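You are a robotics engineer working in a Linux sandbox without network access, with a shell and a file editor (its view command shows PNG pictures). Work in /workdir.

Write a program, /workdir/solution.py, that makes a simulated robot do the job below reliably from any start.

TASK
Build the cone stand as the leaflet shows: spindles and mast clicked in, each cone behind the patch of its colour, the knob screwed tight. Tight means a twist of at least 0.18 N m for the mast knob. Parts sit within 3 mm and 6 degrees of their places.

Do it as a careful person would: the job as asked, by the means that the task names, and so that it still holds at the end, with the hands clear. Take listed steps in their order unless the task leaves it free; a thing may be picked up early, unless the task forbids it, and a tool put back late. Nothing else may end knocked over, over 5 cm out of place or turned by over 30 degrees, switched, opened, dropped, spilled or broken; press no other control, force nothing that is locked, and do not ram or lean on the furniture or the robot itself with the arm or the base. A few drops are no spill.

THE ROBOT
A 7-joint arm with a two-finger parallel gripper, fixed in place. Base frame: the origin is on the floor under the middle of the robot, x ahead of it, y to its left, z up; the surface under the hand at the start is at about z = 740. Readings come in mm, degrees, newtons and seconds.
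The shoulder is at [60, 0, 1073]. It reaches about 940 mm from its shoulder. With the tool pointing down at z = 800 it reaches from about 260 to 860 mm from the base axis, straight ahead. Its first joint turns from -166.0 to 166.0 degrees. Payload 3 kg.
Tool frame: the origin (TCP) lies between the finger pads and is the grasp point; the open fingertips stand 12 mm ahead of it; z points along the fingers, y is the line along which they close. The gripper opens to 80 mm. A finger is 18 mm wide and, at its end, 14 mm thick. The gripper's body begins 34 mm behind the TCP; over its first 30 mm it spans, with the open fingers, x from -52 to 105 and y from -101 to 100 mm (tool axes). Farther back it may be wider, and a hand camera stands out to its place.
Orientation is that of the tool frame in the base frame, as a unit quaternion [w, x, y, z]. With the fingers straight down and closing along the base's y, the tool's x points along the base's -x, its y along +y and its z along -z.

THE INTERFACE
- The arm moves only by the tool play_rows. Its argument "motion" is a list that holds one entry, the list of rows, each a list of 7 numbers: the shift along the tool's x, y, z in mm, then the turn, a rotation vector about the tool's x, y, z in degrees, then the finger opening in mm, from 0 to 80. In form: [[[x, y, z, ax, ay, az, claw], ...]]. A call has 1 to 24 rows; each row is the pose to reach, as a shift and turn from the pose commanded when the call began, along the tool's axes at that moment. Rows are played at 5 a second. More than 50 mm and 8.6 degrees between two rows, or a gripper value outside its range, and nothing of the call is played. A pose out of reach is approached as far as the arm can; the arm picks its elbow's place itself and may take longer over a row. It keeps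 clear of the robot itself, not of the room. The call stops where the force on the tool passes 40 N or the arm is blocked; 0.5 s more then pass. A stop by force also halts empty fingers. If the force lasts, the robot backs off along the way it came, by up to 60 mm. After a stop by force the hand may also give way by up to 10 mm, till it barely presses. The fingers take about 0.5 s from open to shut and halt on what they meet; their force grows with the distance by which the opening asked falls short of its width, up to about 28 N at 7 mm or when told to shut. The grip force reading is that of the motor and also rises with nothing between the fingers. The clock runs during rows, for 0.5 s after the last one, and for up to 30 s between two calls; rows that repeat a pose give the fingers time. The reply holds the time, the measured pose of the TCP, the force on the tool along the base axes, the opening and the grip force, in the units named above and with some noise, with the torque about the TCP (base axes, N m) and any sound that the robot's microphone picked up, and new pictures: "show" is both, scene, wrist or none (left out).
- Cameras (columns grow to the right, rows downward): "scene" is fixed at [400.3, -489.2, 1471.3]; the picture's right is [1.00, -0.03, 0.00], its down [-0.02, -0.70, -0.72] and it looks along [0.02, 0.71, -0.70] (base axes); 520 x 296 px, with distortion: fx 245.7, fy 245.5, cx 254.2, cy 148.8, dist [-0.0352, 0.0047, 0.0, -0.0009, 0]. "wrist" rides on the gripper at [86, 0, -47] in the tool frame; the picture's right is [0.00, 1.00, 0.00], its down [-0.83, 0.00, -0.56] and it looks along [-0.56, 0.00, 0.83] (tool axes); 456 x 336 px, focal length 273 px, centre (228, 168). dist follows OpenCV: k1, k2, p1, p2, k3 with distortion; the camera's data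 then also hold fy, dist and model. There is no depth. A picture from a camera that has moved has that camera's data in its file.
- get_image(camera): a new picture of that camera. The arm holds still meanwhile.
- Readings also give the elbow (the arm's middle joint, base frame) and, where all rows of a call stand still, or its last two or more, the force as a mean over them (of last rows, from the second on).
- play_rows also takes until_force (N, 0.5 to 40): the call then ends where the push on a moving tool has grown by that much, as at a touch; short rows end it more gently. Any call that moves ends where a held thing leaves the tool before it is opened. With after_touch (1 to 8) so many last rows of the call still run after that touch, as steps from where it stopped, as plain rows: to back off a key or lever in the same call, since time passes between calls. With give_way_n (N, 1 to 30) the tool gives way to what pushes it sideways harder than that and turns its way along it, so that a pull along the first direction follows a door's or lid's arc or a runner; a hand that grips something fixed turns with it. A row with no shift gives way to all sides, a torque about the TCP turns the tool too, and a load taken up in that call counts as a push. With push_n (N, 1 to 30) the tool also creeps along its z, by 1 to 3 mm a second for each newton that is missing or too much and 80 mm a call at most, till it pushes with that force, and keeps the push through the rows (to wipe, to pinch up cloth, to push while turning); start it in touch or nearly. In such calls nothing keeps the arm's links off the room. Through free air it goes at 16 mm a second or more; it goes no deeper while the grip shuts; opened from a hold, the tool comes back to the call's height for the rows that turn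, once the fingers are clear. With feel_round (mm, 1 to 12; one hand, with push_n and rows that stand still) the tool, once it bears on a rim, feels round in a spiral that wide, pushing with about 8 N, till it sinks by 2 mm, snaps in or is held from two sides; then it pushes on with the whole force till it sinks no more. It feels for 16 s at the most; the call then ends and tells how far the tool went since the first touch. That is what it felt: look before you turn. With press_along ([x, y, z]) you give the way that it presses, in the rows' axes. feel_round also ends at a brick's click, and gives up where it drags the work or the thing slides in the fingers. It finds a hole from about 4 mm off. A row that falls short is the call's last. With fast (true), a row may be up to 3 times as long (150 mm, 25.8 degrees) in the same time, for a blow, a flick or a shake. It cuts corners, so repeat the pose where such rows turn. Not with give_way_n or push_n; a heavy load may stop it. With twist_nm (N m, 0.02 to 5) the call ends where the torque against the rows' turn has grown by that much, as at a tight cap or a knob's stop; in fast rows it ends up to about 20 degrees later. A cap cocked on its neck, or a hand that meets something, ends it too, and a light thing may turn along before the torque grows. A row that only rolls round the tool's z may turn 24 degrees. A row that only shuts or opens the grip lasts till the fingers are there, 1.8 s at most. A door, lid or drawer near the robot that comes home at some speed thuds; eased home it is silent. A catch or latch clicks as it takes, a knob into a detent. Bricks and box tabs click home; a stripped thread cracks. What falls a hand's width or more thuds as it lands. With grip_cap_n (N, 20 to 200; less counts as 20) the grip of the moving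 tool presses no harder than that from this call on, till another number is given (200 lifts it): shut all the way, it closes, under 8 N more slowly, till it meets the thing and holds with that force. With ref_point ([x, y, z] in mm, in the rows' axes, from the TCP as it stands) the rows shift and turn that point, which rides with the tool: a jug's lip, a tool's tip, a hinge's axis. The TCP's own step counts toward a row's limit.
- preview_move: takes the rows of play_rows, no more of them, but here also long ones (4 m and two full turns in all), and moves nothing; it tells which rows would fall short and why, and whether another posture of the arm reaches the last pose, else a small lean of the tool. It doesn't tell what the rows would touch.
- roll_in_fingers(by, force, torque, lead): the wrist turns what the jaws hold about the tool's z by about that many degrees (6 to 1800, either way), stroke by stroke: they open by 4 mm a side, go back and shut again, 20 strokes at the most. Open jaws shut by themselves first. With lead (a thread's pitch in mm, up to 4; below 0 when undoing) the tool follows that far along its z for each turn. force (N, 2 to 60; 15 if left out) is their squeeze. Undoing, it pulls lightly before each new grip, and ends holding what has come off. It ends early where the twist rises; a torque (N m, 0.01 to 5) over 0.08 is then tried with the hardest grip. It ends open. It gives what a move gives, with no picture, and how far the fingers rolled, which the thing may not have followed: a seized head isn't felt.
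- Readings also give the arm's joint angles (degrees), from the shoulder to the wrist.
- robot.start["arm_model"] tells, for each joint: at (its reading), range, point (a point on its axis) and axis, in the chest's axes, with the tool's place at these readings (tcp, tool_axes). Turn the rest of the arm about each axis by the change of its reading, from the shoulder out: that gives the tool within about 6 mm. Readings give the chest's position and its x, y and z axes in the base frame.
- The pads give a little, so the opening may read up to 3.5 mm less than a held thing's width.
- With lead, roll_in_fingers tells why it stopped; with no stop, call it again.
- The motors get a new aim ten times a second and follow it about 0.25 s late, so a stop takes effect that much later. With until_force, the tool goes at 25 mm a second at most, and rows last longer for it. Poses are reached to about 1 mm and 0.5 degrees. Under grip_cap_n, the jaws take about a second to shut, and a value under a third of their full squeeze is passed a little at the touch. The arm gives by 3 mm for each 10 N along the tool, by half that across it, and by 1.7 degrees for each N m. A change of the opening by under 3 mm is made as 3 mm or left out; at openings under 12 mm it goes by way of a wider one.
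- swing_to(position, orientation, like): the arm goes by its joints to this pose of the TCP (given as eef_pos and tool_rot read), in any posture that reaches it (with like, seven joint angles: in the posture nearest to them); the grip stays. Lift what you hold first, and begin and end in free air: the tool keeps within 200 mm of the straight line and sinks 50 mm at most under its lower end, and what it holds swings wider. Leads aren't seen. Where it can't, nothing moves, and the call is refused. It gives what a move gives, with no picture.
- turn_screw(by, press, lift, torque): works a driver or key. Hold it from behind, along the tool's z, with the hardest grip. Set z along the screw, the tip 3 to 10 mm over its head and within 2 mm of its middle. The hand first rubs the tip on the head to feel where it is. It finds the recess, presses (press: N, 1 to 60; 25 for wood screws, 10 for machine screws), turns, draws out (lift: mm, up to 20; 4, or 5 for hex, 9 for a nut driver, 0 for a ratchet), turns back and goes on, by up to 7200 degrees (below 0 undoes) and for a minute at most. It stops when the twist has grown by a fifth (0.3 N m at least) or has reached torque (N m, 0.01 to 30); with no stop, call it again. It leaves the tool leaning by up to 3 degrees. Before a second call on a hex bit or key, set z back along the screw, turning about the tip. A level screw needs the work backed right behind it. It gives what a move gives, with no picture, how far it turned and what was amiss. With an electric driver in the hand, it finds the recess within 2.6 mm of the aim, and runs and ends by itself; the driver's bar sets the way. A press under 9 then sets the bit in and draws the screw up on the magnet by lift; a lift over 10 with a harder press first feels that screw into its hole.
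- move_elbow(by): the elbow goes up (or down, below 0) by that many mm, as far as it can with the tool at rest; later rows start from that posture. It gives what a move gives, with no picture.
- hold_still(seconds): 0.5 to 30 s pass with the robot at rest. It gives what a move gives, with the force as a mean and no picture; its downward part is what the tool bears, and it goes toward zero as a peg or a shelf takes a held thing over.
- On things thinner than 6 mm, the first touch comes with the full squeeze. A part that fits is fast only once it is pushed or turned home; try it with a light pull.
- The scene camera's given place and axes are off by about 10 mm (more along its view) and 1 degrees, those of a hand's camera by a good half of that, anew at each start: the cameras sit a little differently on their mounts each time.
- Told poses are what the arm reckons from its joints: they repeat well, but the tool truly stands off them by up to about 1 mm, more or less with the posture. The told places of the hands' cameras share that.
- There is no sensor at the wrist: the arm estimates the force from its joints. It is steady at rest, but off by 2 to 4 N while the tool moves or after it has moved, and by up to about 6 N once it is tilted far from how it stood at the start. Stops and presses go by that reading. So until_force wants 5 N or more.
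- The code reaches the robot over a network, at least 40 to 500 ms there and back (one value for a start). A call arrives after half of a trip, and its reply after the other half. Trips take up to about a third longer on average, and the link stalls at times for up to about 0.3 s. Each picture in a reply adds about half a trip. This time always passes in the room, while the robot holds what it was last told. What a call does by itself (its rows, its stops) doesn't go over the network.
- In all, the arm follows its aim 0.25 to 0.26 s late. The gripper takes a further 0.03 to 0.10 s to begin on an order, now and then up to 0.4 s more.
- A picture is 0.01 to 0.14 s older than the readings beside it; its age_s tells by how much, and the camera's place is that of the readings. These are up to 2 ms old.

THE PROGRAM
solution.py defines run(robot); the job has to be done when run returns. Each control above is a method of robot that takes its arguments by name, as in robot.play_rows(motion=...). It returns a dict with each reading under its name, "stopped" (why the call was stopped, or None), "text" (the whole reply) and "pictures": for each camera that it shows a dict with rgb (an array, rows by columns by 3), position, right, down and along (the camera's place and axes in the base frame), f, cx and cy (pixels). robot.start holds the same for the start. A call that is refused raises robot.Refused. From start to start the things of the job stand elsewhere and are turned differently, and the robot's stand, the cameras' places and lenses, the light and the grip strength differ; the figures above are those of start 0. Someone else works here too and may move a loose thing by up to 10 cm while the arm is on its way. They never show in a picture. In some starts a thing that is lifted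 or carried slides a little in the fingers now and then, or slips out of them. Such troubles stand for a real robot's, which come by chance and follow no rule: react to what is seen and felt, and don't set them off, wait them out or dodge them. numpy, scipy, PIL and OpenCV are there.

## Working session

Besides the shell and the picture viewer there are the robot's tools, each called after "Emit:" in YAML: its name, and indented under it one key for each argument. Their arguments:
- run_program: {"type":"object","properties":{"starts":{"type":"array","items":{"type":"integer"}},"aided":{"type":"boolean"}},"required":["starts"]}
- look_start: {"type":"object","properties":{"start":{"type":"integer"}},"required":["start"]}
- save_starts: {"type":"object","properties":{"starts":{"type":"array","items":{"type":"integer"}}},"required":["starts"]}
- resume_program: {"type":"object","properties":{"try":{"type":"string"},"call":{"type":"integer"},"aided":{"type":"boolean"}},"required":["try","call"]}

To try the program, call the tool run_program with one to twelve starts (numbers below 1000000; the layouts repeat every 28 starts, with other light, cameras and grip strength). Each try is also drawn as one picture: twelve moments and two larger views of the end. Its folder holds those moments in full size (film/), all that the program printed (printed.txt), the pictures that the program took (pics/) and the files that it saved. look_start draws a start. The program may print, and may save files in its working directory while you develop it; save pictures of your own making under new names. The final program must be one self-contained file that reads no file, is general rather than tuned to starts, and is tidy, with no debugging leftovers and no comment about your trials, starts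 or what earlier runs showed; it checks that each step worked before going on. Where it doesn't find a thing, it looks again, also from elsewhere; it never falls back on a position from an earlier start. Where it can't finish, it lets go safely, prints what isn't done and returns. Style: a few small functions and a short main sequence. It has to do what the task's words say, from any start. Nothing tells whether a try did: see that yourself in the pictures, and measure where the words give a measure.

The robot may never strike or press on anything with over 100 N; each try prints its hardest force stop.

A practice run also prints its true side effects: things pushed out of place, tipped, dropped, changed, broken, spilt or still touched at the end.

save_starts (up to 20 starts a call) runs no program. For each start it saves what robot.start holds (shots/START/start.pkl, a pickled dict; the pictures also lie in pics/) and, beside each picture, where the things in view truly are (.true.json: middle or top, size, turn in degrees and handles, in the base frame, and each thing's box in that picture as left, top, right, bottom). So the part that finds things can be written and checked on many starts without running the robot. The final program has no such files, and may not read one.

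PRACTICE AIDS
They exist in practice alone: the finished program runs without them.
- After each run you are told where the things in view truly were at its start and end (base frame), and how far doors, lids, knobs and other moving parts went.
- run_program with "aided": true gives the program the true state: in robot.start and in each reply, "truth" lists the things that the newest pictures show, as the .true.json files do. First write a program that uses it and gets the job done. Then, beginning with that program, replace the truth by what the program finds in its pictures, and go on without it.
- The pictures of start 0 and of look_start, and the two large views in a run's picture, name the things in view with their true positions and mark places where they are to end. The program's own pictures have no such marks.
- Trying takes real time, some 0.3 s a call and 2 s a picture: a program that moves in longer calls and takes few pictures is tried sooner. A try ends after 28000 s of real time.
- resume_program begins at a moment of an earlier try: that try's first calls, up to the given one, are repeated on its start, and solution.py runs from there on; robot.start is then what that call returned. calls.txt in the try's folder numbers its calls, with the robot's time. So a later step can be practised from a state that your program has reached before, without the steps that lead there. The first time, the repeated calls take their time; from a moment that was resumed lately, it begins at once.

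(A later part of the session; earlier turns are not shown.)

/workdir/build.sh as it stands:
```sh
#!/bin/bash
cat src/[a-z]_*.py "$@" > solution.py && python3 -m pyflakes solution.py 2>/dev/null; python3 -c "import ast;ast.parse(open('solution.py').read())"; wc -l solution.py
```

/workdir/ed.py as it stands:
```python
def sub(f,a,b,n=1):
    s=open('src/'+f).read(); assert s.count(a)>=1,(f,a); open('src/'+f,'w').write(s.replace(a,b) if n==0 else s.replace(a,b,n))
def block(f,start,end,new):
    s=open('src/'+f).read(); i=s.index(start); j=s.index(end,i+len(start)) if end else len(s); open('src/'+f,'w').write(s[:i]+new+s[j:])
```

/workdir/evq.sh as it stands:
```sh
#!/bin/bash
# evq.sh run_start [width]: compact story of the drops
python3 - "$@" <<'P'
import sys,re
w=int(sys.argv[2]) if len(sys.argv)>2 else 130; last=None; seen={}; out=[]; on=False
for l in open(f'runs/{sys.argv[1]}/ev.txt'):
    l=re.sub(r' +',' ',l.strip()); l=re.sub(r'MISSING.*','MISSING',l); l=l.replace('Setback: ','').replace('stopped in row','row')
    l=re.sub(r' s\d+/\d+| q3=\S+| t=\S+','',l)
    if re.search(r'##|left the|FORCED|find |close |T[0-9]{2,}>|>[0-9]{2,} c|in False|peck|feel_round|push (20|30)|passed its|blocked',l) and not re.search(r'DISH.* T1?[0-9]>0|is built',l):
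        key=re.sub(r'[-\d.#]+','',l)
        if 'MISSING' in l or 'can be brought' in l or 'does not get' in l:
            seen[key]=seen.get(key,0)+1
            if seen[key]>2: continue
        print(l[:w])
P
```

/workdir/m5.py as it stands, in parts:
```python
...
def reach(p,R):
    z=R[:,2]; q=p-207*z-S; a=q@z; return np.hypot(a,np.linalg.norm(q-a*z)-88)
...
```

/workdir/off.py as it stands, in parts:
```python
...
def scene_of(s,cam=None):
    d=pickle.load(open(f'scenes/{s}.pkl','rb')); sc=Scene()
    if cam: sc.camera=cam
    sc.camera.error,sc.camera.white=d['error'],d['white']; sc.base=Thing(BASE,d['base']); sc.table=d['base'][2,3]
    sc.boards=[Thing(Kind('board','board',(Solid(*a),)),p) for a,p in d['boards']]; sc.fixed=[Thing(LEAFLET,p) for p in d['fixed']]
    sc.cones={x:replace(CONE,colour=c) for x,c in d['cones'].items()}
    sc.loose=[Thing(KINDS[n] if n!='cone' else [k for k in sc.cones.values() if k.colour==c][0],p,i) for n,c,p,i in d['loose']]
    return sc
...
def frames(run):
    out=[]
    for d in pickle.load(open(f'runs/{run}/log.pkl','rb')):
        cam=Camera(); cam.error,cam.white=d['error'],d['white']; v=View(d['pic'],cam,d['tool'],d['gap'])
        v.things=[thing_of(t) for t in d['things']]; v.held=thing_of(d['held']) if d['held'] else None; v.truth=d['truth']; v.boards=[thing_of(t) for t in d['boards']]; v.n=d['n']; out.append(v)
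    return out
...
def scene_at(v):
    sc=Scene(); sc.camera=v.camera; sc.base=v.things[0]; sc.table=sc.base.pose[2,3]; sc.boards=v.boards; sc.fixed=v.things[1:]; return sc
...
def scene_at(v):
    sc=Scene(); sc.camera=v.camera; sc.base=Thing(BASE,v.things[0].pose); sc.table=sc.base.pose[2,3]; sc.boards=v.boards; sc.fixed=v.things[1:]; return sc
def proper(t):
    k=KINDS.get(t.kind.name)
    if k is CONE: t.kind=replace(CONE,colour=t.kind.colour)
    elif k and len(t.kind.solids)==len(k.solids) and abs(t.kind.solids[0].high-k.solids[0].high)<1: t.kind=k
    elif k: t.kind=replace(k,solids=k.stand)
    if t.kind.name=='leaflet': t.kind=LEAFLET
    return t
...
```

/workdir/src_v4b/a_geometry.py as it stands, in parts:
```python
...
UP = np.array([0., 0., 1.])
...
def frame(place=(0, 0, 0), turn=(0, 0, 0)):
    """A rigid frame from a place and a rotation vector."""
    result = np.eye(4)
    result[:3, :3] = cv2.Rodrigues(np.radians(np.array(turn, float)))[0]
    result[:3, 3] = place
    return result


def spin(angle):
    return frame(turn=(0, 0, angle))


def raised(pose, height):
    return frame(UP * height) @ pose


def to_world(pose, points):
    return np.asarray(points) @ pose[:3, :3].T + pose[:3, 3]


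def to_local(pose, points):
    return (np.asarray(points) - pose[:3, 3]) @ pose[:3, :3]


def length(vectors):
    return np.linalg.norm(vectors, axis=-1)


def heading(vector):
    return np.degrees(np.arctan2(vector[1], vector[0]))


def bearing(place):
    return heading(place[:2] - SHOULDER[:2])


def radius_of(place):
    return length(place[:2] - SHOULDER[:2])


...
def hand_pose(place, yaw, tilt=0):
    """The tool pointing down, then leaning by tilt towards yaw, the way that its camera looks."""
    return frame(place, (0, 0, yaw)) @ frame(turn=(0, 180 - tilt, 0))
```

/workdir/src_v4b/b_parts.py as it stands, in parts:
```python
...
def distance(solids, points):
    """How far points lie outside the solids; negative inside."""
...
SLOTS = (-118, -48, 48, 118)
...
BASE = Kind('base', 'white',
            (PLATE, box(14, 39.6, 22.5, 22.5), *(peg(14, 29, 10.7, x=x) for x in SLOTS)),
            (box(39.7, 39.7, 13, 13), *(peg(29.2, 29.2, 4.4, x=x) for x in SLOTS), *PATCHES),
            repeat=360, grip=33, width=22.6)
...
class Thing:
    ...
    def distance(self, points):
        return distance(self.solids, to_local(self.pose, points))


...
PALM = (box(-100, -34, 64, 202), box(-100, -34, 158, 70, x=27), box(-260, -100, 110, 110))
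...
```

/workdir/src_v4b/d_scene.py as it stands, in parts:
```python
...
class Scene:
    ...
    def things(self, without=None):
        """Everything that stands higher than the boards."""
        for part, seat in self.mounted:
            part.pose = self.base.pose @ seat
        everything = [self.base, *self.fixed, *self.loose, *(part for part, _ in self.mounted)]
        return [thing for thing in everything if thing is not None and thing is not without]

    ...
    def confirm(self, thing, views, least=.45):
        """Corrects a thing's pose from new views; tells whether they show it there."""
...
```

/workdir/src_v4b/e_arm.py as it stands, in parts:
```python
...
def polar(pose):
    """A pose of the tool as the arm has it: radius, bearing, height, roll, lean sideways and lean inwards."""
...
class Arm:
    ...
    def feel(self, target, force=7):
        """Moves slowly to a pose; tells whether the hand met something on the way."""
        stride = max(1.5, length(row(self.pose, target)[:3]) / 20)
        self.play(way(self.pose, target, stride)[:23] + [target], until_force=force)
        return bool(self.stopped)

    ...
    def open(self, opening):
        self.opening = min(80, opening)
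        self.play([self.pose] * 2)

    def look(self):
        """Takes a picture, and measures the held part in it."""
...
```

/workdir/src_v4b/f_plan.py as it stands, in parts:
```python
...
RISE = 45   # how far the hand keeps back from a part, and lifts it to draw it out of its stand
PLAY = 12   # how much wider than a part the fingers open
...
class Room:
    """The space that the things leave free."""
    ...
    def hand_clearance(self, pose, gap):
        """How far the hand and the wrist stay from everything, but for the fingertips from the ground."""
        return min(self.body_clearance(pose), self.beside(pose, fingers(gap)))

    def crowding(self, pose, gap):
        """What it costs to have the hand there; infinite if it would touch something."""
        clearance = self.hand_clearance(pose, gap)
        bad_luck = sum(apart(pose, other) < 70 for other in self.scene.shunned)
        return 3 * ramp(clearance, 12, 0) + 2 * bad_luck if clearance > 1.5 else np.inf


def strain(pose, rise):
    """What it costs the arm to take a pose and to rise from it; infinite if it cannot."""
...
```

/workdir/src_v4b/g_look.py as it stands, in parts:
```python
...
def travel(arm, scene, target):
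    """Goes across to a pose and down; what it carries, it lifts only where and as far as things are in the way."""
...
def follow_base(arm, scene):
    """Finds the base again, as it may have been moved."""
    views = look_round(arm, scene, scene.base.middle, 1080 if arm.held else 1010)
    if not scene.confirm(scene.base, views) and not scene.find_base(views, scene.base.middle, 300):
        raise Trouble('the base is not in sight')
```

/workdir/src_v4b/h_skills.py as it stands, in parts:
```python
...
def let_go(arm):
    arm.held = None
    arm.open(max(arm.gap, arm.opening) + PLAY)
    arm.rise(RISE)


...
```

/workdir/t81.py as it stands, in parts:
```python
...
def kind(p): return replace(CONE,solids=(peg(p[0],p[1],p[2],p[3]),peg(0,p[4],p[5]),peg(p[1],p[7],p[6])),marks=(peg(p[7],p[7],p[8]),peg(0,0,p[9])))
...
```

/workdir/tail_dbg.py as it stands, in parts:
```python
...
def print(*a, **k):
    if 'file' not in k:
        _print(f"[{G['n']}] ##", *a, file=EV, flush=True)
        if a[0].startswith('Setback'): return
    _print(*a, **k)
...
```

```bash
cd /workdir; python3 - <<'P'
from ed import *
block('h_skills.py','def draw_base_in(arm, scene):','\n\n# ---------------------------------------------------------------- mounting','''def inward_shift(scene):
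    """How the base may slide to bring its farthest hole within easy reach: by 42 mm at most, unless more is needed."""
    far = max(to_world(scene.base.pose, [(x, 0, 0) for x in SLOTS]), key=radius_of)
    inwards, points, others = -spin(bearing(far))[:3, 0], scene.base.points(), scene.boards + scene.things(scene.base)
    wanted = np.clip(42, radius_of(far) - 870, radius_of(far) - 835)
    return inwards * max(takewhile(lambda shift: all(thing.distance(points + shift * inwards).min() > 8
                                                     for thing in others), np.arange(15, wanted + 1, 9)), default=0)


def draw_base_in(arm, scene):
    """Slides the base a little nearer, by its square boss, if its farthest hole is hard to reach."""
    for _ in range(3):
        shift = inward_shift(scene)
        if not shift.any():
            return
        holds = [hand_pose(UP * BASE.grip, yaw, tilt) for yaw in (0, 180) for tilt in range(-45, 46, 5)]
        pose = min((scene.base.pose @ hold for hold in holds), key=lambda pose: strain(pose, RISE))
        arm.opening = BASE.width + PLAY
        travel(arm, scene, raised(pose, RISE))
        if scene.confirm(scene.base, [arm.look()]) and not arm.feel(pose):
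            arm.open(0)
            arm.feel(frame(shift) @ arm.pose, 15)
            scene.base.pose = frame((arm.pose - pose)[:3, 3] * (1, 1, 0)) @ scene.base.pose
            let_go(arm)
            return follow_base(arm, scene)
        let_go(arm)
        follow_base(arm, scene)
''')
P
head -20 src/a_geometry.py; cat src/e_arm.py; cat mock.py
```

```text
"""Builds the cone stand: spindles, dishes, holders, cones, mast, guide bar and knob.

Every thing is a few simple solids. The hand camera finds it by colour and measures it by
fitting the solids' edges; the same solids keep the hand clear of it. Units: mm, degrees, N.
"""
from collections import Counter, namedtuple
from contextlib import suppress
from dataclasses import dataclass, replace
from functools import lru_cache
from itertools import islice, product

import cv2
import numpy as np
from scipy.spatial.transform import Rotation

UP = np.array([0., 0., 1.])
SHOULDER = np.array([60., 0., 1073.])
TABLE = 740.




# ---------------------------------------------------------------- moving

REACH = 712       # how far the wrist goes from the shoulder with ease
FULL_REACH = 718  # and at a pinch


def wrist_of(pose):
    """About where the arm's wrist is for a pose of the tool: behind it, and off its axis towards the shoulder."""
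    axis, behind = pose[:3, 2], pose[:3, 3] - 207 * pose[:3, 2]
    aside = SHOULDER - behind - (SHOULDER - behind) @ axis * axis
    return behind + 88 * aside / length(aside)


def stretch(pose):
    return length(wrist_of(pose) - SHOULDER)


def polar(pose):
    """A pose of the tool as the arm has it: radius, bearing, height, roll, lean sideways and lean inwards."""
    azimuth = bearing(pose[:3, 3])
    local = spin(-azimuth) @ frame(SHOULDER * (-1, -1, 0)) @ pose
    axis = np.cross(-UP, local[:3, 2])
    lean = axis / (length(axis) + 1e-9) * (180 - tilt_of(local))
    roll = (heading((frame(turn=-lean) @ local)[:3, 1]) + 45) % 360 - 135
    return np.array([local[0, 3], azimuth, local[2, 3], roll, lean[0], lean[1]])


def from_polar(radius, azimuth, height, roll=0, sideways=0, inwards=0):
    return (frame(SHOULDER * (1, 1, 0), (0, 0, azimuth)) @ frame((radius, 0, height), (sideways, inwards, 0))
            @ hand_pose((0, 0, 0), roll))


def within_reach(pose):
    """The pose, drawn in towards the robot as far as the arm needs."""
    values = polar(pose)
    while stretch(pose) > REACH + 2 and values[0] > 300:
        values[0] -= 2
        pose = from_polar(*values)
    return pose


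def row(start, end):
    """The shift and the turn from one pose to another, along the first one's axes."""
    step = np.linalg.inv(start) @ end
    return np.r_[step[:3, 3], Rotation.from_matrix(step[:3, :3]).as_rotvec(degrees=True)]


def apart(one, other):
    """How far two poses differ, with a degree counted as 2 mm."""
    return length(row(one, other) * (1, 1, 1, 2, 2, 2))


def way(start, end, stride=44):
    """Poses that lead round the robot from start to end, each a row's step from the last."""
    first, last = polar(start), polar(end)
    rough = [from_polar(*values) for values in np.linspace(first, last, 7)]
    steps = np.array([row(a, b) for a, b in zip(rough, rough[1:])])
    count = 1 + int(6 * max(length(steps[:, :3]).max(), 6 * length(steps[:, 3:]).max()) / stride)
    return [from_polar(*values) for values in np.linspace(first, last, count + 1)[1:]]


class Arm:
    """The arm with its hand and its camera, and what the hand holds."""

    def __init__(self, robot, camera):
        self.robot, self.camera = robot, camera
        self.opening, self.clicked, self.cramped = 80, False, False
        self.held, self.in_hand, self.origin = None, None, None  # a part, its pose in the tool's frame, where it lay
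        self.take(robot.start)

    def take(self, reply):
        """Takes in the readings of a reply, and notices if the held part has gone."""
        self.reply, self.gap, self.stopped = reply, reply['finger_gap'], reply['stopped']
        self.pose = frame(reply['eef_pos'])
        self.pose[:3, :3] = Rotation.from_quat(np.roll(reply['tool_rot'], -1)).as_matrix()
        self.clicked |= 'snap' in str(reply.get('heard'))
        if self.held:
            part = self.held
            part.pose = self.pose @ self.in_hand
            if self.gap < part.kind.width / 2 or 'left the tool' in str(self.stopped):
                self.held = None
                raise Lost(part)

    def play(self, poses, **options):
        rows = [[*map(float, row(self.pose, pose)), float(self.opening)] for pose in poses]
        try:
            reply = self.robot.play_rows(motion=[rows], **options)
        except self.robot.Refused as refusal:
            raise Trouble(f'a move was refused ({refusal})')
        self.take(reply)

    def go(self, target):
        """Moves through free air, gently if it carries something."""
        for attempt in range(7):
            if apart(self.pose, target) < (5 if attempt else 1):
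                return
            poses = way(self.pose, target, 26 if self.held else 44)[:23]
            self.play(poses + poses[-1:])
            if self.stopped:
                raise Trouble('the arm has met something')
        self.cramped = True
        raise Trouble('the arm does not get there')

    def settle(self, target, tip=(0, 0, 0)):
        """Takes out the last error at a point that rides with the tool."""
        for _ in range(3):
            if length(to_world(self.pose, tip) - to_world(target, tip)) > .35:
                self.play([target] * 2)

    def feel(self, target, force=7):
        """Moves slowly to a pose; tells whether the hand met something on the way."""
        stride = max(1.5, length(row(self.pose, target)[:3]) / 20)
        self.play(way(self.pose, target, stride)[:23] + [target], until_force=force)
        return bool(self.stopped)

    def push(self, force, **options):
        """Pushes straight down, then eases off."""
        self.play([self.pose] * 10, push_n=force, press_along=[float(-v) for v in self.pose[2, :3]], **options)
        self.play([raised(self.pose, .3 * max(0, self.reply['wrist_force'][2] - 2))] * 2)

    def rise(self, height):
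        self.go(within_reach(raised(self.pose, height)))

    def is_twisted(self):
        _, _, shoulder, _, forearm, wrist, _ = self.reply['joint angles']
        return self.cramped or abs(shoulder) > 90 or abs(forearm) > 90 and wrist < 0

    def tend_posture(self):
        """Brings the elbow back up if it has swung aside, and unwinds the arm if shoulder or wrist has turned over."""
        if 30 < abs(self.reply['joint angles'][2]) < 90 and not self.is_twisted():
            self.take(self.robot.move_elbow(by=150))
        if self.is_twisted():
            self.unwind()

    def unwind(self):
        """Swings the arm back into its usual posture, high above the table."""
        self.play(way(self.pose, within_reach(raised(self.pose, max(0, 1100 - self.pose[2, 3]))), 26)[:24])
        azimuth, self.cramped = float(bearing(self.pose[:3, 3])), False
        for radius, height in ((600, 1150), (500, 1250), (700, 1200)) if self.pose[2, 3] > 920 else ():
            pose = from_polar(radius, azimuth, height, 45)
            turn = np.roll(Rotation.from_matrix(pose[:3, :3]).as_quat(), 1)
            with suppress(self.robot.Refused):
                return self.take(self.robot.swing_to(position=pose[:3, 3].tolist(), orientation=turn.tolist(),
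                                                     like=[azimuth, 10, 0, 100, 0, 70, -45]))

    def open(self, opening):
        self.opening = min(80, opening)
        self.play([self.pose] * 2)

    def look(self):
        """Takes a picture, and measures the held part in it."""
        self.play([self.pose] * 2, show='wrist')
        view = View(self.reply['pictures']['wrist'], self.camera, self.pose, self.gap)
        if self.held:
            self.measure_held(view)
            view.blinds.append(np.concatenate([self.held.points() + 1.5 * side * self.pose[:3, 1] for side in (-1, 1)]))
        return view

    def measure_held(self, view):
        """Fits the held part anew if the view clearly shows that it has slid or swung between the fingers."""
        part, down = self.held, -self.pose[2, :3] * (1, 0, 1)
        best = .15 + fit(Thing(part.kind, part.pose), [view], [], (.7, .4, .7, .3, .5, .3), (4, 3, 2), axes=self.pose)
        if best > .85 or part.kind is SPINDLE or len(outline(part, view, [])[0]) < 30:
            return
        slips = [(slide, 0) for slide in (0, 4, 8, 12, 16)]
        slips += [(0, swing) for swing in (-8, 8, -16, 16, *range(-90, -20, 10), *range(30, 100, 10))]
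        start = self.in_hand
        for slide, swing in slips:
            seen = Thing(part.kind, self.pose @ frame(slide * down, (0, swing, 0)) @ start)
            quality = fit(seen, [view], [], (1.5, .4, 1.5, .7, 3, 1), (8, 5, 3, 2), axes=self.pose) - abs(swing) / 400
            if quality > max(best, .58):
                best, part.pose, self.in_hand = quality, seen.pose, np.linalg.inv(self.pose) @ seen.pose
from off import *
import off
class R:
    class Refused(Exception): pass
    def __init__(s,sc):
        s.T=hand_pose((450,200,1000),0); s.gap=80; s.sc=sc; s.n=0; s.t=0; s.start=s.rep(); s.hold=None
    def rep(s,**k):
        q=np.roll(Rotation.from_matrix(s.T[:3,:3]).as_quat(),1)
        return dict(dict(eef_pos=s.T[:3,3].round(1),tool_rot=q.round(3),finger_gap=s.gap,stopped=None,wrist_force=[0,0,0],t=s.t,pictures={'wrist':dict(rgb=np.zeros((336,456,3),np.uint8),position=to_world(s.T,(86,0,-48)),right=s.T[:3,1],down=s.T[:3,:3]@[-.827,0,-.562],along=s.T[:3,:3]@[-.562,0,.827],f=273,cx=228,cy=168)},**{'joint angles':[0]*7}),**k)
    def play_rows(s,motion,**k):
        rows=motion[0]; assert 1<=len(rows)<=24; s.n+=1; prev=s.T; T0=s.T
        for r in rows:
            T=T0@frame(r[:3],r[3:6]); d=row(prev,T); assert length(d[:3])<=50 and length(d[3:])<=8.6,d; prev=T
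            if stretch(T)>718: print('stretch',stretch(T))
        s.T=T; s.t+=len(rows)*.2+.7; g=rows[-1][6]
        if g==0 and s.gap>0 and s.hold is None:
            near=[p for p in s.sc.loose if p.distance(s.T[None,:3,3])[0]<8]; s.hold=near[0].kind.width if near else 0
        if g>0: s.hold=None
        s.gap=g if g else s.hold
        return s.rep(heard='snap') if k.get('push_n',0)>=20 else s.rep()
    def roll_in_fingers(s,**k): s.gap=37; s.hold=None; return s.rep(stopped='torque')
for n in sys.argv[1:]:
    sc=scene_of(n); off.fit=lambda *a,**k:.9; off.take_stock=lambda *a:0; off.Scene=lambda:sc
    def survey(arm,scene):
        sweep(arm,scene); look_round(arm,scene,scene.base.middle,1025); return sc.cones
    off.survey=survey; r=R(sc); t0=time.time(); run(r); print(n,r.n,'calls',round(r.t),'s sim',round(time.time()-t0),'s cpu')
```

```bash
cd /workdir; python3 - <<'P'
from ed import *
sub('a_geometry.py','from itertools import islice, product','from itertools import islice, product, takewhile')
block('h_skills.py','def inward_shift(scene):','\n\n# ---------------------------------------------------------------- mounting','''def draw_base_in(arm, scene):
    """Slides the base a little nearer, by its square boss, if its farthest hole is hard to reach."""
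    for _ in range(3):
        shift, pose, arm.opening = inward_shift(scene), plan_boss_grip(scene), BASE.width + PLAY
        if pose is None or not shift.any():
            return
        travel(arm, scene, raised(pose, RISE))
        got_there = scene.confirm(scene.base, [arm.look()]) and not arm.feel(pose)
        if got_there:
            arm.open(0)
            arm.feel(frame(shift) @ arm.pose, 15)
            scene.base.pose = frame((arm.pose - pose)[:3, 3] * (1, 1, 0)) @ scene.base.pose
        let_go(arm)
        follow_base(arm, scene)
        if got_there:
            return
''')
s=open('src/f_plan.py').read()
s+='''

def inward_shift(scene):
    """A free slide of the base that brings its farthest hole within easy reach; over 42 mm only if there is need."""
    far = max(to_world(scene.base.pose, [(x, 0, 0) for x in SLOTS]), key=radius_of)
    inwards, points, others = -spin(bearing(far))[:3, 0], scene.base.points(), scene.boards + scene.things(scene.base)
    shifts = np.arange(15, np.clip(43, radius_of(far) - 865, radius_of(far) - 835), 9)
    free = takewhile(lambda shift: all(thing.distance(points + shift * inwards).min() > 8 for thing in others), shifts)
    return inwards * max(free, default=0)


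def plan_boss_grip(scene):
    """The best pose of the tool round the square boss of the base, or None."""
    def cost(pose):
        return strain(pose, RISE) + room.crowding(pose, BASE.width + PLAY)

    room = Room(scene)
    holds = [hand_pose(UP * BASE.grip, yaw, tilt) for yaw in range(0, 360, 90) for tilt in range(-40, 41, 10)]
    pose = min((scene.base.pose @ hold for hold in holds), key=cost)
    return pose if cost(pose) < np.inf else None
'''
open('src/f_plan.py','w').write(s)
P
grep -n "BASE = " -A6 src/b_parts.py
cat > t90.py <<'P'
from off import *
for s in (7,22,14,25):
  try: sc=scene_of(s)
  except Exception as e: print(s,'no scene'); continue
  P0=sc.base.pose
  for out in (0,40,70,100):
    sc.base.pose=frame(out*spin(bearing(P0[:3,3]))[:3,0])@P0
    far=max(radius_of(to_world(sc.base.pose,(x,0,0))) for x in SLOTS)
    sh=inward_shift(sc); p=plan_boss_grip(sc)
    old=min([sc.base.pose @ hand_pose(UP * BASE.grip, yaw, tilt) for yaw in (0, 180) for tilt in range(-30, 31, 10)], key=lambda pose: strain(pose, RISE))
    print(s,out,round(far),round(length(sh)),None if p is None else (polar(p).round(),round(heading((np.linalg.inv(sc.base.pose)@p)[:3,1])),round(Room(sc).hand_clearance(p,BASE.width+PLAY),1)),'old',polar(old).round()[3:],round(Room(sc).hand_clearance(old,BASE.width+PLAY),1),round(strain(old,RISE),1))
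P
OMP_NUM_THREADS=1 python3 t90.py; ls scenes
```

```text
105:BASE = Kind('base', 'white',
106-            (PLATE, box(14, 39.6, 22.5, 22.5), *(peg(14, 29, 10.7, x=x) for x in SLOTS)),
107-            (box(39.7, 39.7, 13, 13), *(peg(29.2, 29.2, 4.4, x=x) for x in SLOTS), *PATCHES),
108-            repeat=360, grip=33, width=22.6)
109-PROPPED = (42, 54, 66, 74, 82, 98, 106, 114, 126, 138)
110-SPINDLE = Kind('spindle', 'steel', (peg(0, 80, 4),), stand=(peg(0, 21, 10.9),),
111-               rests=(0, 90), leans=PROPPED, lays=(90,), grip=68, width=8, seat=14, entry=16)
7 no scene
22 0 871 33 (array([761.,  23., 773., -67.,  -0.,  -0.]), 0, np.float64(6.0)) old [23.  0. -0.] -12.6 0.0
22 40 911 42 (array([801.,  23., 773., 113., -28., -12.]), -180, np.float64(6.0)) old [ 23.   8. -18.] -20.8 1.5
22 70 941 0 (array([831.,  23., 773., 113., -37., -15.]), 180, np.float64(4.2)) old [ 23.  12. -28.] -15.3 2.3
22 100 971 0 None old [ 23.  12. -28.] -13.1 4.7
14 0 847 0 (array([730.,  21., 774.,   8.,   0.,  -0.]), 90, np.float64(6.0)) old [ 8.  0. -0.] 6.0 0.1
14 40 887 42 (array([770.,  21., 774.,   8.,   1., -10.]), 90, np.float64(6.0)) old [  8.   1. -10.] 6.0 0.7
14 70 917 51 (array([800.,  21., 774.,   8.,   1., -10.]), 90, np.float64(6.0)) old [  8.   1. -10.] 6.0 1.4
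14 100 947 78 (array([830.,  21., 774., 188.,   4., -30.]), -90, np.float64(6.0)) old [  8.   4. -30.] -13.1 2.1
25 0 848 0 (array([732.,  22., 774.,  12.,   0.,  -0.]), 90, np.float64(6.0)) old [12.  0. -0.] 6.0 0.1
25 40 888 42 (array([772.,  22., 774.,  12.,   2., -10.]), 90, np.float64(6.0)) old [ 12.   2. -10.] 6.0 0.7
25 70 918 51 (array([802.,  22., 774.,  12.,   2., -10.]), 90, np.float64(6.0)) old [ 12.   4. -20.] -1.8 1.4
25 100 948 78 None old [ 12.   6. -29.] -13.1 2.1
0.pkl
14.pkl
16.pkl
17.pkl
18.pkl
2.pkl
20.pkl
22.pkl
25.pkl
8.pkl
sv_017_start1.pkl
sv_017_start14.pkl
sv_017_start16.pkl
sv_017_start2.pkl
sv_017_start20.pkl
sv_017_start7.pkl
sv_017_start8.pkl
sv_017_start9.pkl
sv_018_start0.pkl
sv_018_start10.pkl
sv_018_start11.pkl
sv_018_start12.pkl
sv_018_start13.pkl
sv_018_start15.pkl
sv_018_start3.pkl
sv_018_start4.pkl
sv_018_start5.pkl
sv_018_start6.pkl
sv_019_start17.pkl
sv_019_start25.pkl
```

```bash
cd /workdir; for r in 029_start134 029_start119 017_start7; do echo == $r; grep -v "find \|  hand" runs/$r/ev.txt | sed -n 4,14p | cut -c1-170; done; grep -n "PALM\|^WRIST" -A3 src/b_parts.py | head -40; cat > t91.py <<'P'
from off import *
sc=scene_of(22)
old=min([sc.base.pose @ hand_pose(UP * BASE.grip, yaw, tilt) for yaw in (0, 180) for tilt in range(-30, 31, 10)], key=lambda pose: strain(pose, RISE))
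for t in sc.things():
    d=distance(PALM,to_local(old,t.points()))
    if d.min()<15: print(t.kind.name,t.middle,d.min(),to_local(old,t.points())[d.argmin()])
P
python3 t91.py
```

```text
== 029_start134
[52]   find_base base #16 q0.88 [ 0.1 -0.1  0.7] [0. 0. 0.] true[ 1.7 -0.1  0.4] T0
[62]   survey base #20 q0.88 [ 0.2 -0.2 -0.4] [ 0.  0. -0.] true[1.5 0.  0.7] T0
[65]   confirm base #21 q0.90 [ 0.3 -0.6  0.1] [0. 0. 0.] true[1.2 0.7 0.6] T0
[66]     stopped in row 12: touch; the commanded pose now lies on the  [762.0, 292.9, 799.6] F [0.5, 1.0, 0.2] gap 34.8
[80]   confirm base #25 q0.89 [-0.5  0.8  0.2] [ 0.  0. -0.] true[ 1.7 -0.1  0.4] T0
[80] SPINDLE t=153.0 at[592.5 557.4 788.2] T0>0 c6.0 lean30/30 r771/4>870/5 s604/700 d0 tw0 q3=10.6
[83]   confirm spindle #26 q0.90 [ 0.3 -0.5  0. ] [ 0.  0. -0.] true[-35.8  44.1  -0.2] T0
[90]   gap 8.0
[93]   confirm base #27 q0.85 [ 0.9 -0.6 -0. ] [0.  0.  0.2] true[0.8 0.5 0.5] T0
[96]   in True [-0.3  0.4  1.7] [3.3, -0.8, 3.9]
[97]     None snap [845.3, 375.5, 822.3] F [-3.5, -4.7, 16.8] gap 7.6
== 029_start119
[6]   find_base base #0 q0.29 [-1.6  0.2  0.3] [0.  0.  0.3] 
[9]   find_base base #1 q0.46 [-0.  -0.4  0.2] [0.  0.  1.8] true[ 9.6 11.4 12.8] T0
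[9]   find_base base #1 q0.86 [1.9 2.6 1.4] [ 0.   0.  -0.4] true[ 7.8  8.8 -1.4] T0
[13]   elbow [10.8, 31.1, -42.7, 96.5, 33.7, 35.8, -199.8] [-11.3, 24.9, -16.4, 97.9, 11.9, 31.7, -187.3]
[54]   find_base base #17 q0.64 [7.4 4.5 1.1] [0.  0.  1.5] true[ 0.3  0.4 11.9] T0
[54]   find_base base #17 q0.87 [-0.2 -0.5  0.5] [ 0.  0. -0.] true[ 0.5  0.9 -1.4] T0
[65]   survey base #21 q0.86 [ 0.3 -0.1 -0.4] [0. 0. 0.] true[ 0.2  1.  -1.1] T0
[68]   confirm base #22 q0.87 [ 0.1 -0.1  0.1] [0. 0. 0.] true[ 0.1  1.1 -1.2] T0
[71]     stopped in row 11: touch; the commanded pose now lies on the  [759.3, 314.6, 775.4] F [-3.2, -1.9, 3.1] gap 22.8
[83]   confirm base #26 q0.90 [ 0.4  0.5 -0.1] [ 0.   0.  -0.2] true[ 1.2  0.1 -1.1] T0
[83] SPINDLE t=160.6 at[599.7 551.  789.4] T0>0 c8.9 lean35/35 r771/175>884/173 s597/706 d0 tw0 q3=22.9
== 017_start7
[6]   find_base base #0 q0.01 [-0.3 -0.3  0.1] [ 0.  0. -0.] 
[6]   find_base base #0 q0.00 [0. 0. 0.] [0. 0. 0.] 
[6]   find_base base #0 q0.02 [-0.6  1.9 -0.2] [ 0.  0. -1.] 
[9]   find_base base #1 q0.62 [13.1 -0.7  6.8] [0. 0. 1.] true[-3.6  1.7  6.2] T0
[9]   find_base base #1 q0.58 [ 1.9 -0.7 -0.8] [ 0.   0.  -0.1] true[-5.5  2.4 -5.8] T0
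[51]   find_base base #17 q0.61 [-3.3 -1.8  1. ] [0.  0.  1.6] true[-0.3  0.3 12. ] T0
[51]   find_base base #17 q0.75 [-0.  -0.3 -0.2] [ 0.  0. -0.] true[-0.2  0.6 -0.6] T0
[61]   survey base #21 q0.78 [ 0.2 -0.  -0.4] [ 0.  0. -0.] true[-0.4  0.6 -0.3] T0
[64]   confirm base #22 q0.78 [-0.4 -0.3  0.1] [0. 0. 0.] true[-0.   0.9 -0.4] T0
[80]   confirm base #26 q0.81 [ 2.2  1.5 -0.1] [ 0.  0. -0.] true[-0.5 -0.1 -0.3] T0
[80] SPINDLE t=169.4 at[600.2 552.2 788.5] T0>0 c5.5 lean30/30 r772/-1>864/8 s605/695 d0 q3=21.5
177:PALM = (box(-100, -34, 64, 202), box(-100, -34, 158, 70, x=27), box(-260, -100, 110, 110))
178:WRIST = (peg(-62, 62, 62), peg(-38, 62, 50, x=80))  # with the forearm's bulge, which is on its left
179-
180-
cone [831.63 206.91 797.49] -10.599853486573807 [ 12.87 -89.93 -44.6 ]
```

```bash
cd /workdir; python3 - <<'P'
from ed import *
block('f_plan.py','def plan_boss_grip(scene):',None,'''def plan_boss_grip(scene, shift):
    """The best pose of the tool round the square boss of the base, with room to slide it, or None."""
    def cost(pose):
        return strain(pose, RISE) + room.crowding(pose, opening) + aside.crowding(frame(shift) @ pose, opening)

    room, aside, opening = Room(scene), Room(scene, scene.base), BASE.width + PLAY
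    holds = [hand_pose(UP * BASE.grip, yaw, tilt) for yaw in range(0, 360, 90) for tilt in range(-40, 41, 5)]
    pose = min((scene.base.pose @ hold for hold in holds), key=cost)
    return pose if cost(pose) < np.inf else None
''')
sub('h_skills.py','''        shift, pose, arm.opening = inward_shift(scene), plan_boss_grip(scene), BASE.width + PLAY
        if pose is None or not shift.any():
            return
''','''        shift = inward_shift(scene)
        pose = plan_boss_grip(scene, shift) if shift.any() else None
        if pose is None:
            return
        arm.opening = BASE.width + PLAY
''')
P
cat > t90.py <<'P'
from off import *
for s in (7,22,14):
  if s==7:
    v=frames('029_start119')[22]; sc=scene_at(v); sc.fixed=[proper(t) for t in v.things[1:]]
  else: sc=scene_of(s)
  P0=sc.base.pose
  for out in (0,40,70,100):
    sc.base.pose=frame(out*spin(bearing(P0[:3,3]))[:3,0])@P0
    far=max(radius_of(to_world(sc.base.pose,(x,0,0))) for x in SLOTS)
    sh=inward_shift(sc); p=plan_boss_grip(sc,sh)
    old=min([sc.base.pose @ hand_pose(UP * BASE.grip, yaw, tilt) for yaw in (0, 180) for tilt in range(-30, 31, 10)], key=lambda pose: strain(pose, RISE))
    print(s,out,round(far),round(length(sh)),None if p is None else (polar(p).round(),round(heading((np.linalg.inv(sc.base.pose)@p)[:3,1])),round(Room(sc).hand_clearance(p,BASE.width+PLAY),1)),'old',polar(old).round()[3:],[round(Room(sc,sc.base).hand_clearance(frame(sh*k)@old,BASE.width+PLAY),1) for k in (0,.4,1)],
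      [(t.kind.name,round(t.distance(sc.base.points()).min())) for t in sc.boards+sc.things(sc.base) if t.distance(sc.base.points()).min()<25])
P
OMP_NUM_THREADS=1 python3 t90.py | sed 's/np.float64//g'; sed -n 66,84p runs/029_start119/calls.txt | cut -c1-200
```

```text
7 0 901 42 (array([784.,  24., 774.,   9.,   2., -10.]), 90, (6.0)) old [  9.   2. -10.] [(18.1), (20.5), (24.0)] []
7 40 941 69 (array([824.,  24., 774.,   9.,   2., -15.]), 90, (5.9)) old [  9.   3. -20.] [(10.9), (12.7), (21.9)] []
7 70 971 105 (array([854.,  24., 774., 189.,   5., -30.]), -90, (6.0)) old [  9.   5. -30.] [(-6.6), (-6.6), (7.4)] [('board', 24)]
7 100 1001 132 (array([884.,  24., 774., 189.,   6., -35.]), -90, (1.7)) old [ 9. -5. 30.] [(20.4), (20.4), (19.7)] [('board', 20)]
22 0 871 33 (array([761.,  23., 773., -67.,  -0.,  -0.]), 0, (6.0)) old [23.  0. -0.] [(-12.6), (-8.6), (-2.9)] [('board', 24)]
22 40 911 42 (array([801.,  23., 773., 113., -28., -12.]), -180, (6.0)) old [ 23.   8. -18.] [(-20.8), (-21.8), (-13.7)] [('board', 11), ('cone', 20)]
22 70 941 0 (array([831.,  23., 773.,  23.,   6., -14.]), 90, (5.9)) old [ 23.  12. -28.] [(-15.3), (-15.3), (-15.3)] [('board', 2), ('cone', 9), ('cone', 22)]
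22 100 971 0 None old [ 23.  12. -28.] [(-6.6), (-6.6), (-6.6)] [('board', -3), ('cone', 1)]
14 0 847 0 (array([730.,  21., 774.,   8.,   0.,  -0.]), 90, (6.0)) old [ 8.  0. -0.] [(28.0), (28.0), (28.0)] []
14 40 887 42 (array([770.,  21., 774.,   8.,   1.,  -5.]), 90, (6.0)) old [  8.   1. -10.] [(28.0), (28.0), (28.0)] []
14 70 917 51 (array([800.,  21., 774.,   8.,   2., -15.]), 90, (5.9)) old [  8.   1. -10.] [(28.0), (28.0), (28.0)] []
14 100 947 78 (array([830.,  21., 774., 188.,   4., -25.]), -90, (6.0)) old [  8.   4. -30.] [(-6.6), (-6.6), (7.4)] []
66 129.3 s play_rows
67 130.3 s play_rows
68 135.3 s play_rows
69 136.5 s play_rows
70 139.2 s play_rows
71 140.8 s play_rows
72 142.0 s play_rows
73 143.7 s play_rows
74 146.6 s play_rows
75 147.5 s play_rows
76 150.6 s play_rows
77 151.5 s play_rows
78 154.6 s play_rows
79 155.6 s play_rows
80 156.5 s play_rows
81 159.6 s play_rows
82 160.6 s play_rows
83 164.1 s play_rows
84 165.7 s play_rows
```

```bash
cd /workdir; python3 - <<'P'
from ed import *
block('f_plan.py','def inward_shift(scene):','def plan_boss_grip','''def inward_shift(scene):
    """A free slide of the base that brings its farthest hole within easy reach; over 42 mm only if there is need."""
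    def gaps(shift):
        return np.array([thing.distance(scene.base.points() + shift * inwards).min() for thing in others])

    far = max(to_world(scene.base.pose, [(x, 0, 0) for x in SLOTS]), key=radius_of)
    inwards, others = -spin(bearing(far))[:3, 0], scene.boards + scene.things(scene.base)
    shifts = np.arange(15, np.clip(43, radius_of(far) - 865, radius_of(far) - 835), 9)
    return inwards * max(takewhile(lambda shift: all(gaps(shift) >= np.minimum(gaps(0), 8)), shifts), default=0)


''')
sub('h_skills.py','arm.feel(frame(shift) @ arm.pose, 15)','arm.feel(frame(shift) @ arm.pose, 20)')
P
OMP_NUM_THREADS=1 python3 t90.py | sed 's/np.float64//g' | cut -c1-90; OMP_NUM_THREADS=1 python3 mock2.py 22 | tail -4; ./build.sh tail_dbg.py; awk 'length>120' src/*.py
```

```text
7 0 901 42 (array([784.,  24., 774.,   9.,   2., -10.]), 90, (6.0)) old [  9.   2. -10.] [
7 40 941 69 (array([824.,  24., 774.,   9.,   2., -15.]), 90, (5.9)) old [  9.   3. -20.] 
7 70 971 105 (array([854.,  24., 774., 189.,   5., -30.]), -90, (6.0)) old [  9.   5. -30.
7 100 1001 132 (array([884.,  24., 774., 189.,   6., -35.]), -90, (1.7)) old [ 9. -5. 30.]
22 0 871 33 (array([761.,  23., 773., -67.,  -0.,  -0.]), 0, (6.0)) old [23.  0. -0.] [(-1
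22 40 911 42 (array([801.,  23., 773., 113., -28., -12.]), -180, (6.0)) old [ 23.   8. -18
22 70 941 69 (array([831.,  23., 773., 113., -37., -15.]), 180, (4.2)) old [ 23.  12. -28.
22 100 971 105 None old [ 23.  12. -28.] [(-6.6), (-22.5), (-14.8)] [('board', -3), ('cone
14 0 847 0 (array([730.,  21., 774.,   8.,   0.,  -0.]), 90, (6.0)) old [ 8.  0. -0.] [(28
14 40 887 42 (array([770.,  21., 774.,   8.,   1.,  -5.]), 90, (6.0)) old [  8.   1. -10.]
14 70 917 51 (array([800.,  21., 774.,   8.,   2., -15.]), 90, (5.9)) old [  8.   1. -10.]
14 100 947 78 (array([830.,  21., 774., 188.,   4., -25.]), -90, (6.0)) old [  8.   4. -30
   plan guide bar 1 0 1.3 0 0 s
   plan knob 1 0 2.4 0 0 s
The cone stand is built.
22 428 calls 885 s sim 31 s cpu
1929 solution.py
```

Emit:
run_program:
  starts: [162,134,119]
  aided: true

```text
start 162: the program ran to its end; ended at 1296 s after 622 calls; force stops 0; side effects: none; picture: runs/033_start162/film.png
truly, at the start (base frame, mm): cone stand base middle [762.0, 292.0, 760.0], turned 45.0 degrees; cone dish middle [297.0, 496.0, 752.0], turned 9.0 degrees; cone holder middle [373.0, 593.0, 765.0], turned -106.0 degrees; overlock cone middle [832.0, 206.0, 798.0], turned -132.0 degrees; cone dish middle [388.0, 436.0, 752.0], turned -50.0 degrees; cone holder middle [409.0, 539.0, 765.0], turned -74.0 degrees; overlock cone middle [779.0, 136.0, 798.0], turned -49.0 degrees; cone dish middle [453.0, 492.0, 752.0], turned -145.0 degrees; cone holder middle [507.0, 559.0, 765.0], turned -50.0 degrees; overlock cone middle [914.0, 134.0, 798.0], turned -49.0 degrees; cone dish middle [501.0, 345.0, 744.0], turned 158.0 degrees; cone holder middle [429.0, 611.0, 765.0], turned 100.0 degrees; overlock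 cone middle [838.0, 68.0, 798.0], turned -49.0 degrees; thread guide bar middle [921.0, 41.0, 754.0], turned 41.0 degrees; spindle middle [485.0, 686.0, 788.0], turned -50.0 degrees; spindle middle [521.0, 643.0, 788.0], turned -50.0 degrees
truly, at the end (base frame, mm): cone stand base middle [733.0, 279.0, 760.0], turned 45.0 degrees; cone dish middle [650.0, 195.0, 774.0], turned -41.0 degrees; overlock cone middle [649.0, 195.0, 823.0], turned -162.0 degrees; cone dish middle [699.0, 245.0, 774.0], turned -69.0 degrees; overlock cone middle [700.0, 244.0, 823.0], turned -37.0 degrees; cone dish middle [767.0, 313.0, 774.0], turned -169.0 degrees; overlock cone middle [767.0, 312.0, 823.0], turned -37.0 degrees; cone dish middle [817.0, 363.0, 774.0], turned 124.0 degrees; overlock cone middle [815.0, 363.0, 823.0], turned -63.0 degrees; thread guide bar middle [733.0, 279.0, 925.0], turned 45.0 degrees; square mast middle [733.0, 279.0, 846.0], turned -135.0 degrees; mast knob middle [733.0, 279.0, 942.0], turned -64.0 degrees; cone board middle [862.0, 109.0, 758.0], turned -49.0 degrees
The cone stand is built.

start 134: the program ran to its end; ended at 1937 s after 869 calls; force stops 0; side effects: none; picture: runs/033_start134/film.png
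truly, at the start (base frame, mm): cone stand base middle [763.0, 292.0, 760.0], turned 45.0 degrees; cone dish middle [297.0, 496.0, 752.0], turned 9.0 degrees; cone holder middle [373.0, 593.0, 765.0], turned -106.0 degrees; overlock cone middle [832.0, 206.0, 798.0], turned -132.0 degrees; cone dish middle [389.0, 436.0, 752.0], turned -50.0 degrees; cone holder middle [409.0, 539.0, 765.0], turned -74.0 degrees; overlock cone middle [779.0, 136.0, 798.0], turned -49.0 degrees; cone dish middle [453.0, 492.0, 752.0], turned -145.0 degrees; cone holder middle [507.0, 559.0, 765.0], turned -50.0 degrees; overlock cone middle [914.0, 134.0, 798.0], turned -49.0 degrees; cone dish middle [501.0, 345.0, 744.0], turned 158.0 degrees; cone holder middle [430.0, 611.0, 765.0], turned 100.0 degrees; overlock cone middle [838.0, 68.0, 798.0], turned -49.0 degrees; thread guide bar middle [921.0, 41.0, 754.0], turned 41.0 degrees; square mast middle [939.0, 215.0, 840.0], turned -49.0 degrees; mast knob middle [753.0, 54.0, 758.0], turned -49.0 degrees
truly, at the end (base frame, mm): cone stand base middle [743.0, 283.0, 760.0], turned 45.0 degrees; cone dish middle [659.0, 199.0, 774.0], turned -55.0 degrees; overlock cone middle [659.0, 200.0, 823.0], turned 151.0 degrees; cone dish middle [708.0, 248.0, 774.0], turned -178.0 degrees; overlock cone middle [708.0, 249.0, 823.0], turned -34.0 degrees; cone dish middle [776.0, 317.0, 774.0], turned 129.0 degrees; overlock cone middle [775.0, 318.0, 823.0], turned -27.0 degrees; overlock cone middle [825.0, 367.0, 823.0], turned -74.0 degrees; thread guide bar middle [742.0, 283.0, 925.0], turned 45.0 degrees; square mast middle [743.0, 283.0, 846.0], turned -135.0 degrees; mast knob middle [743.0, 283.0, 942.0], turned -43.0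 degrees; cone board middle [862.0, 109.0, 758.0], turned -49.0 degrees
The cone stand is built.

start 119: the program ran to its end; ended at 1317 s after 641 calls; force stops 0; side effects: none; picture: runs/033_start119/film.png
truly, at the start (base frame, mm): cone stand base middle [775.0, 323.0, 760.0], turned 34.0 degrees; cone dish middle [305.0, 540.0, 752.0], turned 124.0 degrees; cone holder middle [495.0, 348.0, 757.0], turned 161.0 degrees; overlock cone middle [845.0, 196.0, 798.0], turned -12.0 degrees; cone dish middle [407.0, 414.0, 752.0], turned -45.0 degrees; cone holder middle [475.0, 586.0, 765.0], turned -45.0 degrees; overlock cone middle [788.0, 124.0, 798.0], turned -45.0 degrees; cone dish middle [397.0, 581.0, 752.0], turned -140.0 degrees; cone holder middle [426.0, 641.0, 765.0], turned -88.0 degrees; overlock cone middle [923.0, 131.0, 798.0], turned -45.0 degrees; cone dish middle [511.0, 449.0, 752.0], turned 128.0 degrees; cone holder middle [561.0, 525.0, 765.0], turned -35.0 degrees; overlock cone middle [852.0, 60.0, 798.0], turned -45.0 degrees; thread guide bar middle [937.0, 39.0, 754.0], turned 45.0 degrees; spindle middle [481.0, 671.0, 788.0], turned -45.0 degrees; spindle middle [521.0, 632.0, 788.0], turned -45.0 degrees
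truly, at the end (base frame, mm): cone stand base middle [742.0, 307.0, 760.0], turned 33.0 degrees; cone dish middle [643.0, 243.0, 774.0], turned 22.0 degrees; overlock cone middle [641.0, 242.0, 823.0], turned 9.0 degrees; cone dish middle [782.0, 333.0, 774.0], turned -114.0 degrees; overlock cone middle [702.0, 282.0, 823.0], turned -34.0 degrees; cone dish middle [701.0, 280.0, 774.0], turned -141.0 degrees; overlock cone middle [781.0, 333.0, 823.0], turned -53.0 degrees; overlock cone middle [840.0, 370.0, 823.0], turned -83.0 degrees; thread guide bar middle [742.0, 307.0, 925.0], turned 33.0 degrees; square mast middle [742.0, 307.0, 846.0], turned -147.0 degrees; mast knob middle [742.0, 307.0, 942.0], turned -58.0 degrees; cone board middle [873.0, 103.0, 758.0], turned -45.0 degrees
The cone stand is built.
```

```bash
cd /workdir; rm -rf src_v4c; cp -r src src_v4c; for r in 162 134 119; do echo == $r; ./evq.sh 033_start$r | head -40; grep "stopped" runs/033_start$r/ev.txt | head -2 | cut -c1-160; done
```

```text
== 162
[493]     stopped in row 22: touch; the commanded pose now lies on the  [732.4, 279.4, 910.2] F [-0.8, -1.1, -0.2] gap 11.9
[529]     stopped in row 22: touch; the commanded pose now lies on the  [524.6, 293.9, 753.1] F [-1.2, -4.6, 2.9] gap 17.3
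== 134
[115] row 11: the held thing left the tool; the command [737.7, 388.8, 860.0] F [0.9, -0.5, -0.7] gap 0.0
[115] ## the spindle is not where it was.
[127] find spindle #33 [] MISSING
[159] find spindle #45 [] MISSING
[242] ## the next part is not to be had.
[255] find spindle #67 ['[718.8 357. 754.4] T112 true[-0.8 3. -1.4] T76']
[266] close spindle #71 q0.83 [717.5 358.9 751.3] T106
[266] SPINDLE at[717.5 358.9 751.3] T74>90 c14.4 lean16/0 r746/-79>669/69 d0 tw0
[280] row 10: the held thing left the tool; the command [647.2, 350.3, 820.0] F [0.4, 0.7, -0.2] gap 0.0
[280] ## the spindle is not where it was.
[293] find spindle #77 ['[659.7 360.5 743.6] T90 true[1.3 0.5 0.4] T90']
[306] close spindle #81 q0.87 [659.7 360.1 743.8] T90
[306] SPINDLE at[659.7 360.1 743.8] T90>0 c11.2 lean0/90 r677/37>626/116 d0 tw0
[454] row 11: the held thing left the tool; the command [736.8, 441.8, 816.7] F [-0.3, 1.2, -1.0] gap 0.0
[454] ## the holder is not where it was.
[466] find holder #106 ['[731.2 475.9 752.1] T96 true[ 0.8 0.1 -0.1] T95']
[477] close holder #110 q0.89 [731.3 475.6 752. ] T96
[554] HOLDER at[731.3 475.6 752. ] T96>96 c19.3 lean19/19 r830/-20>648/-22 d0 tw0
[576] HOLDER at[566.4 389.5 752.1] T96>0 c11.6 lean16/80 r646/159>628/116 d15 tw0
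[819] push 8 {'feel_round': 3} [ 1.5 0. -11.6] F after [0.1, 0.8, 0.8] clicked False
[71]     stopped in row 16: touch; the commanded pose now lies on the  [741.6, 282.8, 771.9] F [-7.2, 0.2, 3.2] gap 22.8
[115]     stopped in row 11: the held thing left the tool; the command  [737.7, 388.8, 860.0] F [0.9, -0.5, -0.7] gap 0.0
== 119
[516] peck (0, 0) 26.4
[520] peck (0, -1) 26.4
[526] peck (0, 1) 1.7
[125]     stopped in row 15: touch; the commanded pose now lies on the  [781.3, 332.6, 824.8] F [1.1, 1.5, 1.2] gap 7.6
[170]     stopped in row 15: touch; the commanded pose now lies on the  [643.4, 242.0, 824.2] F [0.0, 1.1, 0.9] gap 7.6
```

```bash
cd /workdir; ./build.sh; grep -n "pickle\|open(\|truth\|import " solution.py; ls runs | grep -E "start2[0-9][0-9]$"; md5sum solution.py
```

```text
1833 solution.py
6:from collections import Counter, namedtuple
7:from contextlib import suppress
8:from dataclasses import dataclass, replace
9:from functools import lru_cache
10:from itertools import islice, product, takewhile
12:import cv2
13:import numpy as np
14:from scipy.spatial.transform import Rotation
1011:    def open(self, opening):
1496:    arm.open(0)
1517:    arm.open(max(arm.gap, arm.opening) + PLAY)
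1537:    arm.open(0)
1557:            arm.open(0)
1661:    arm.open(0)
7fd075e5e917a138e903e373f675ba11  solution.py
```

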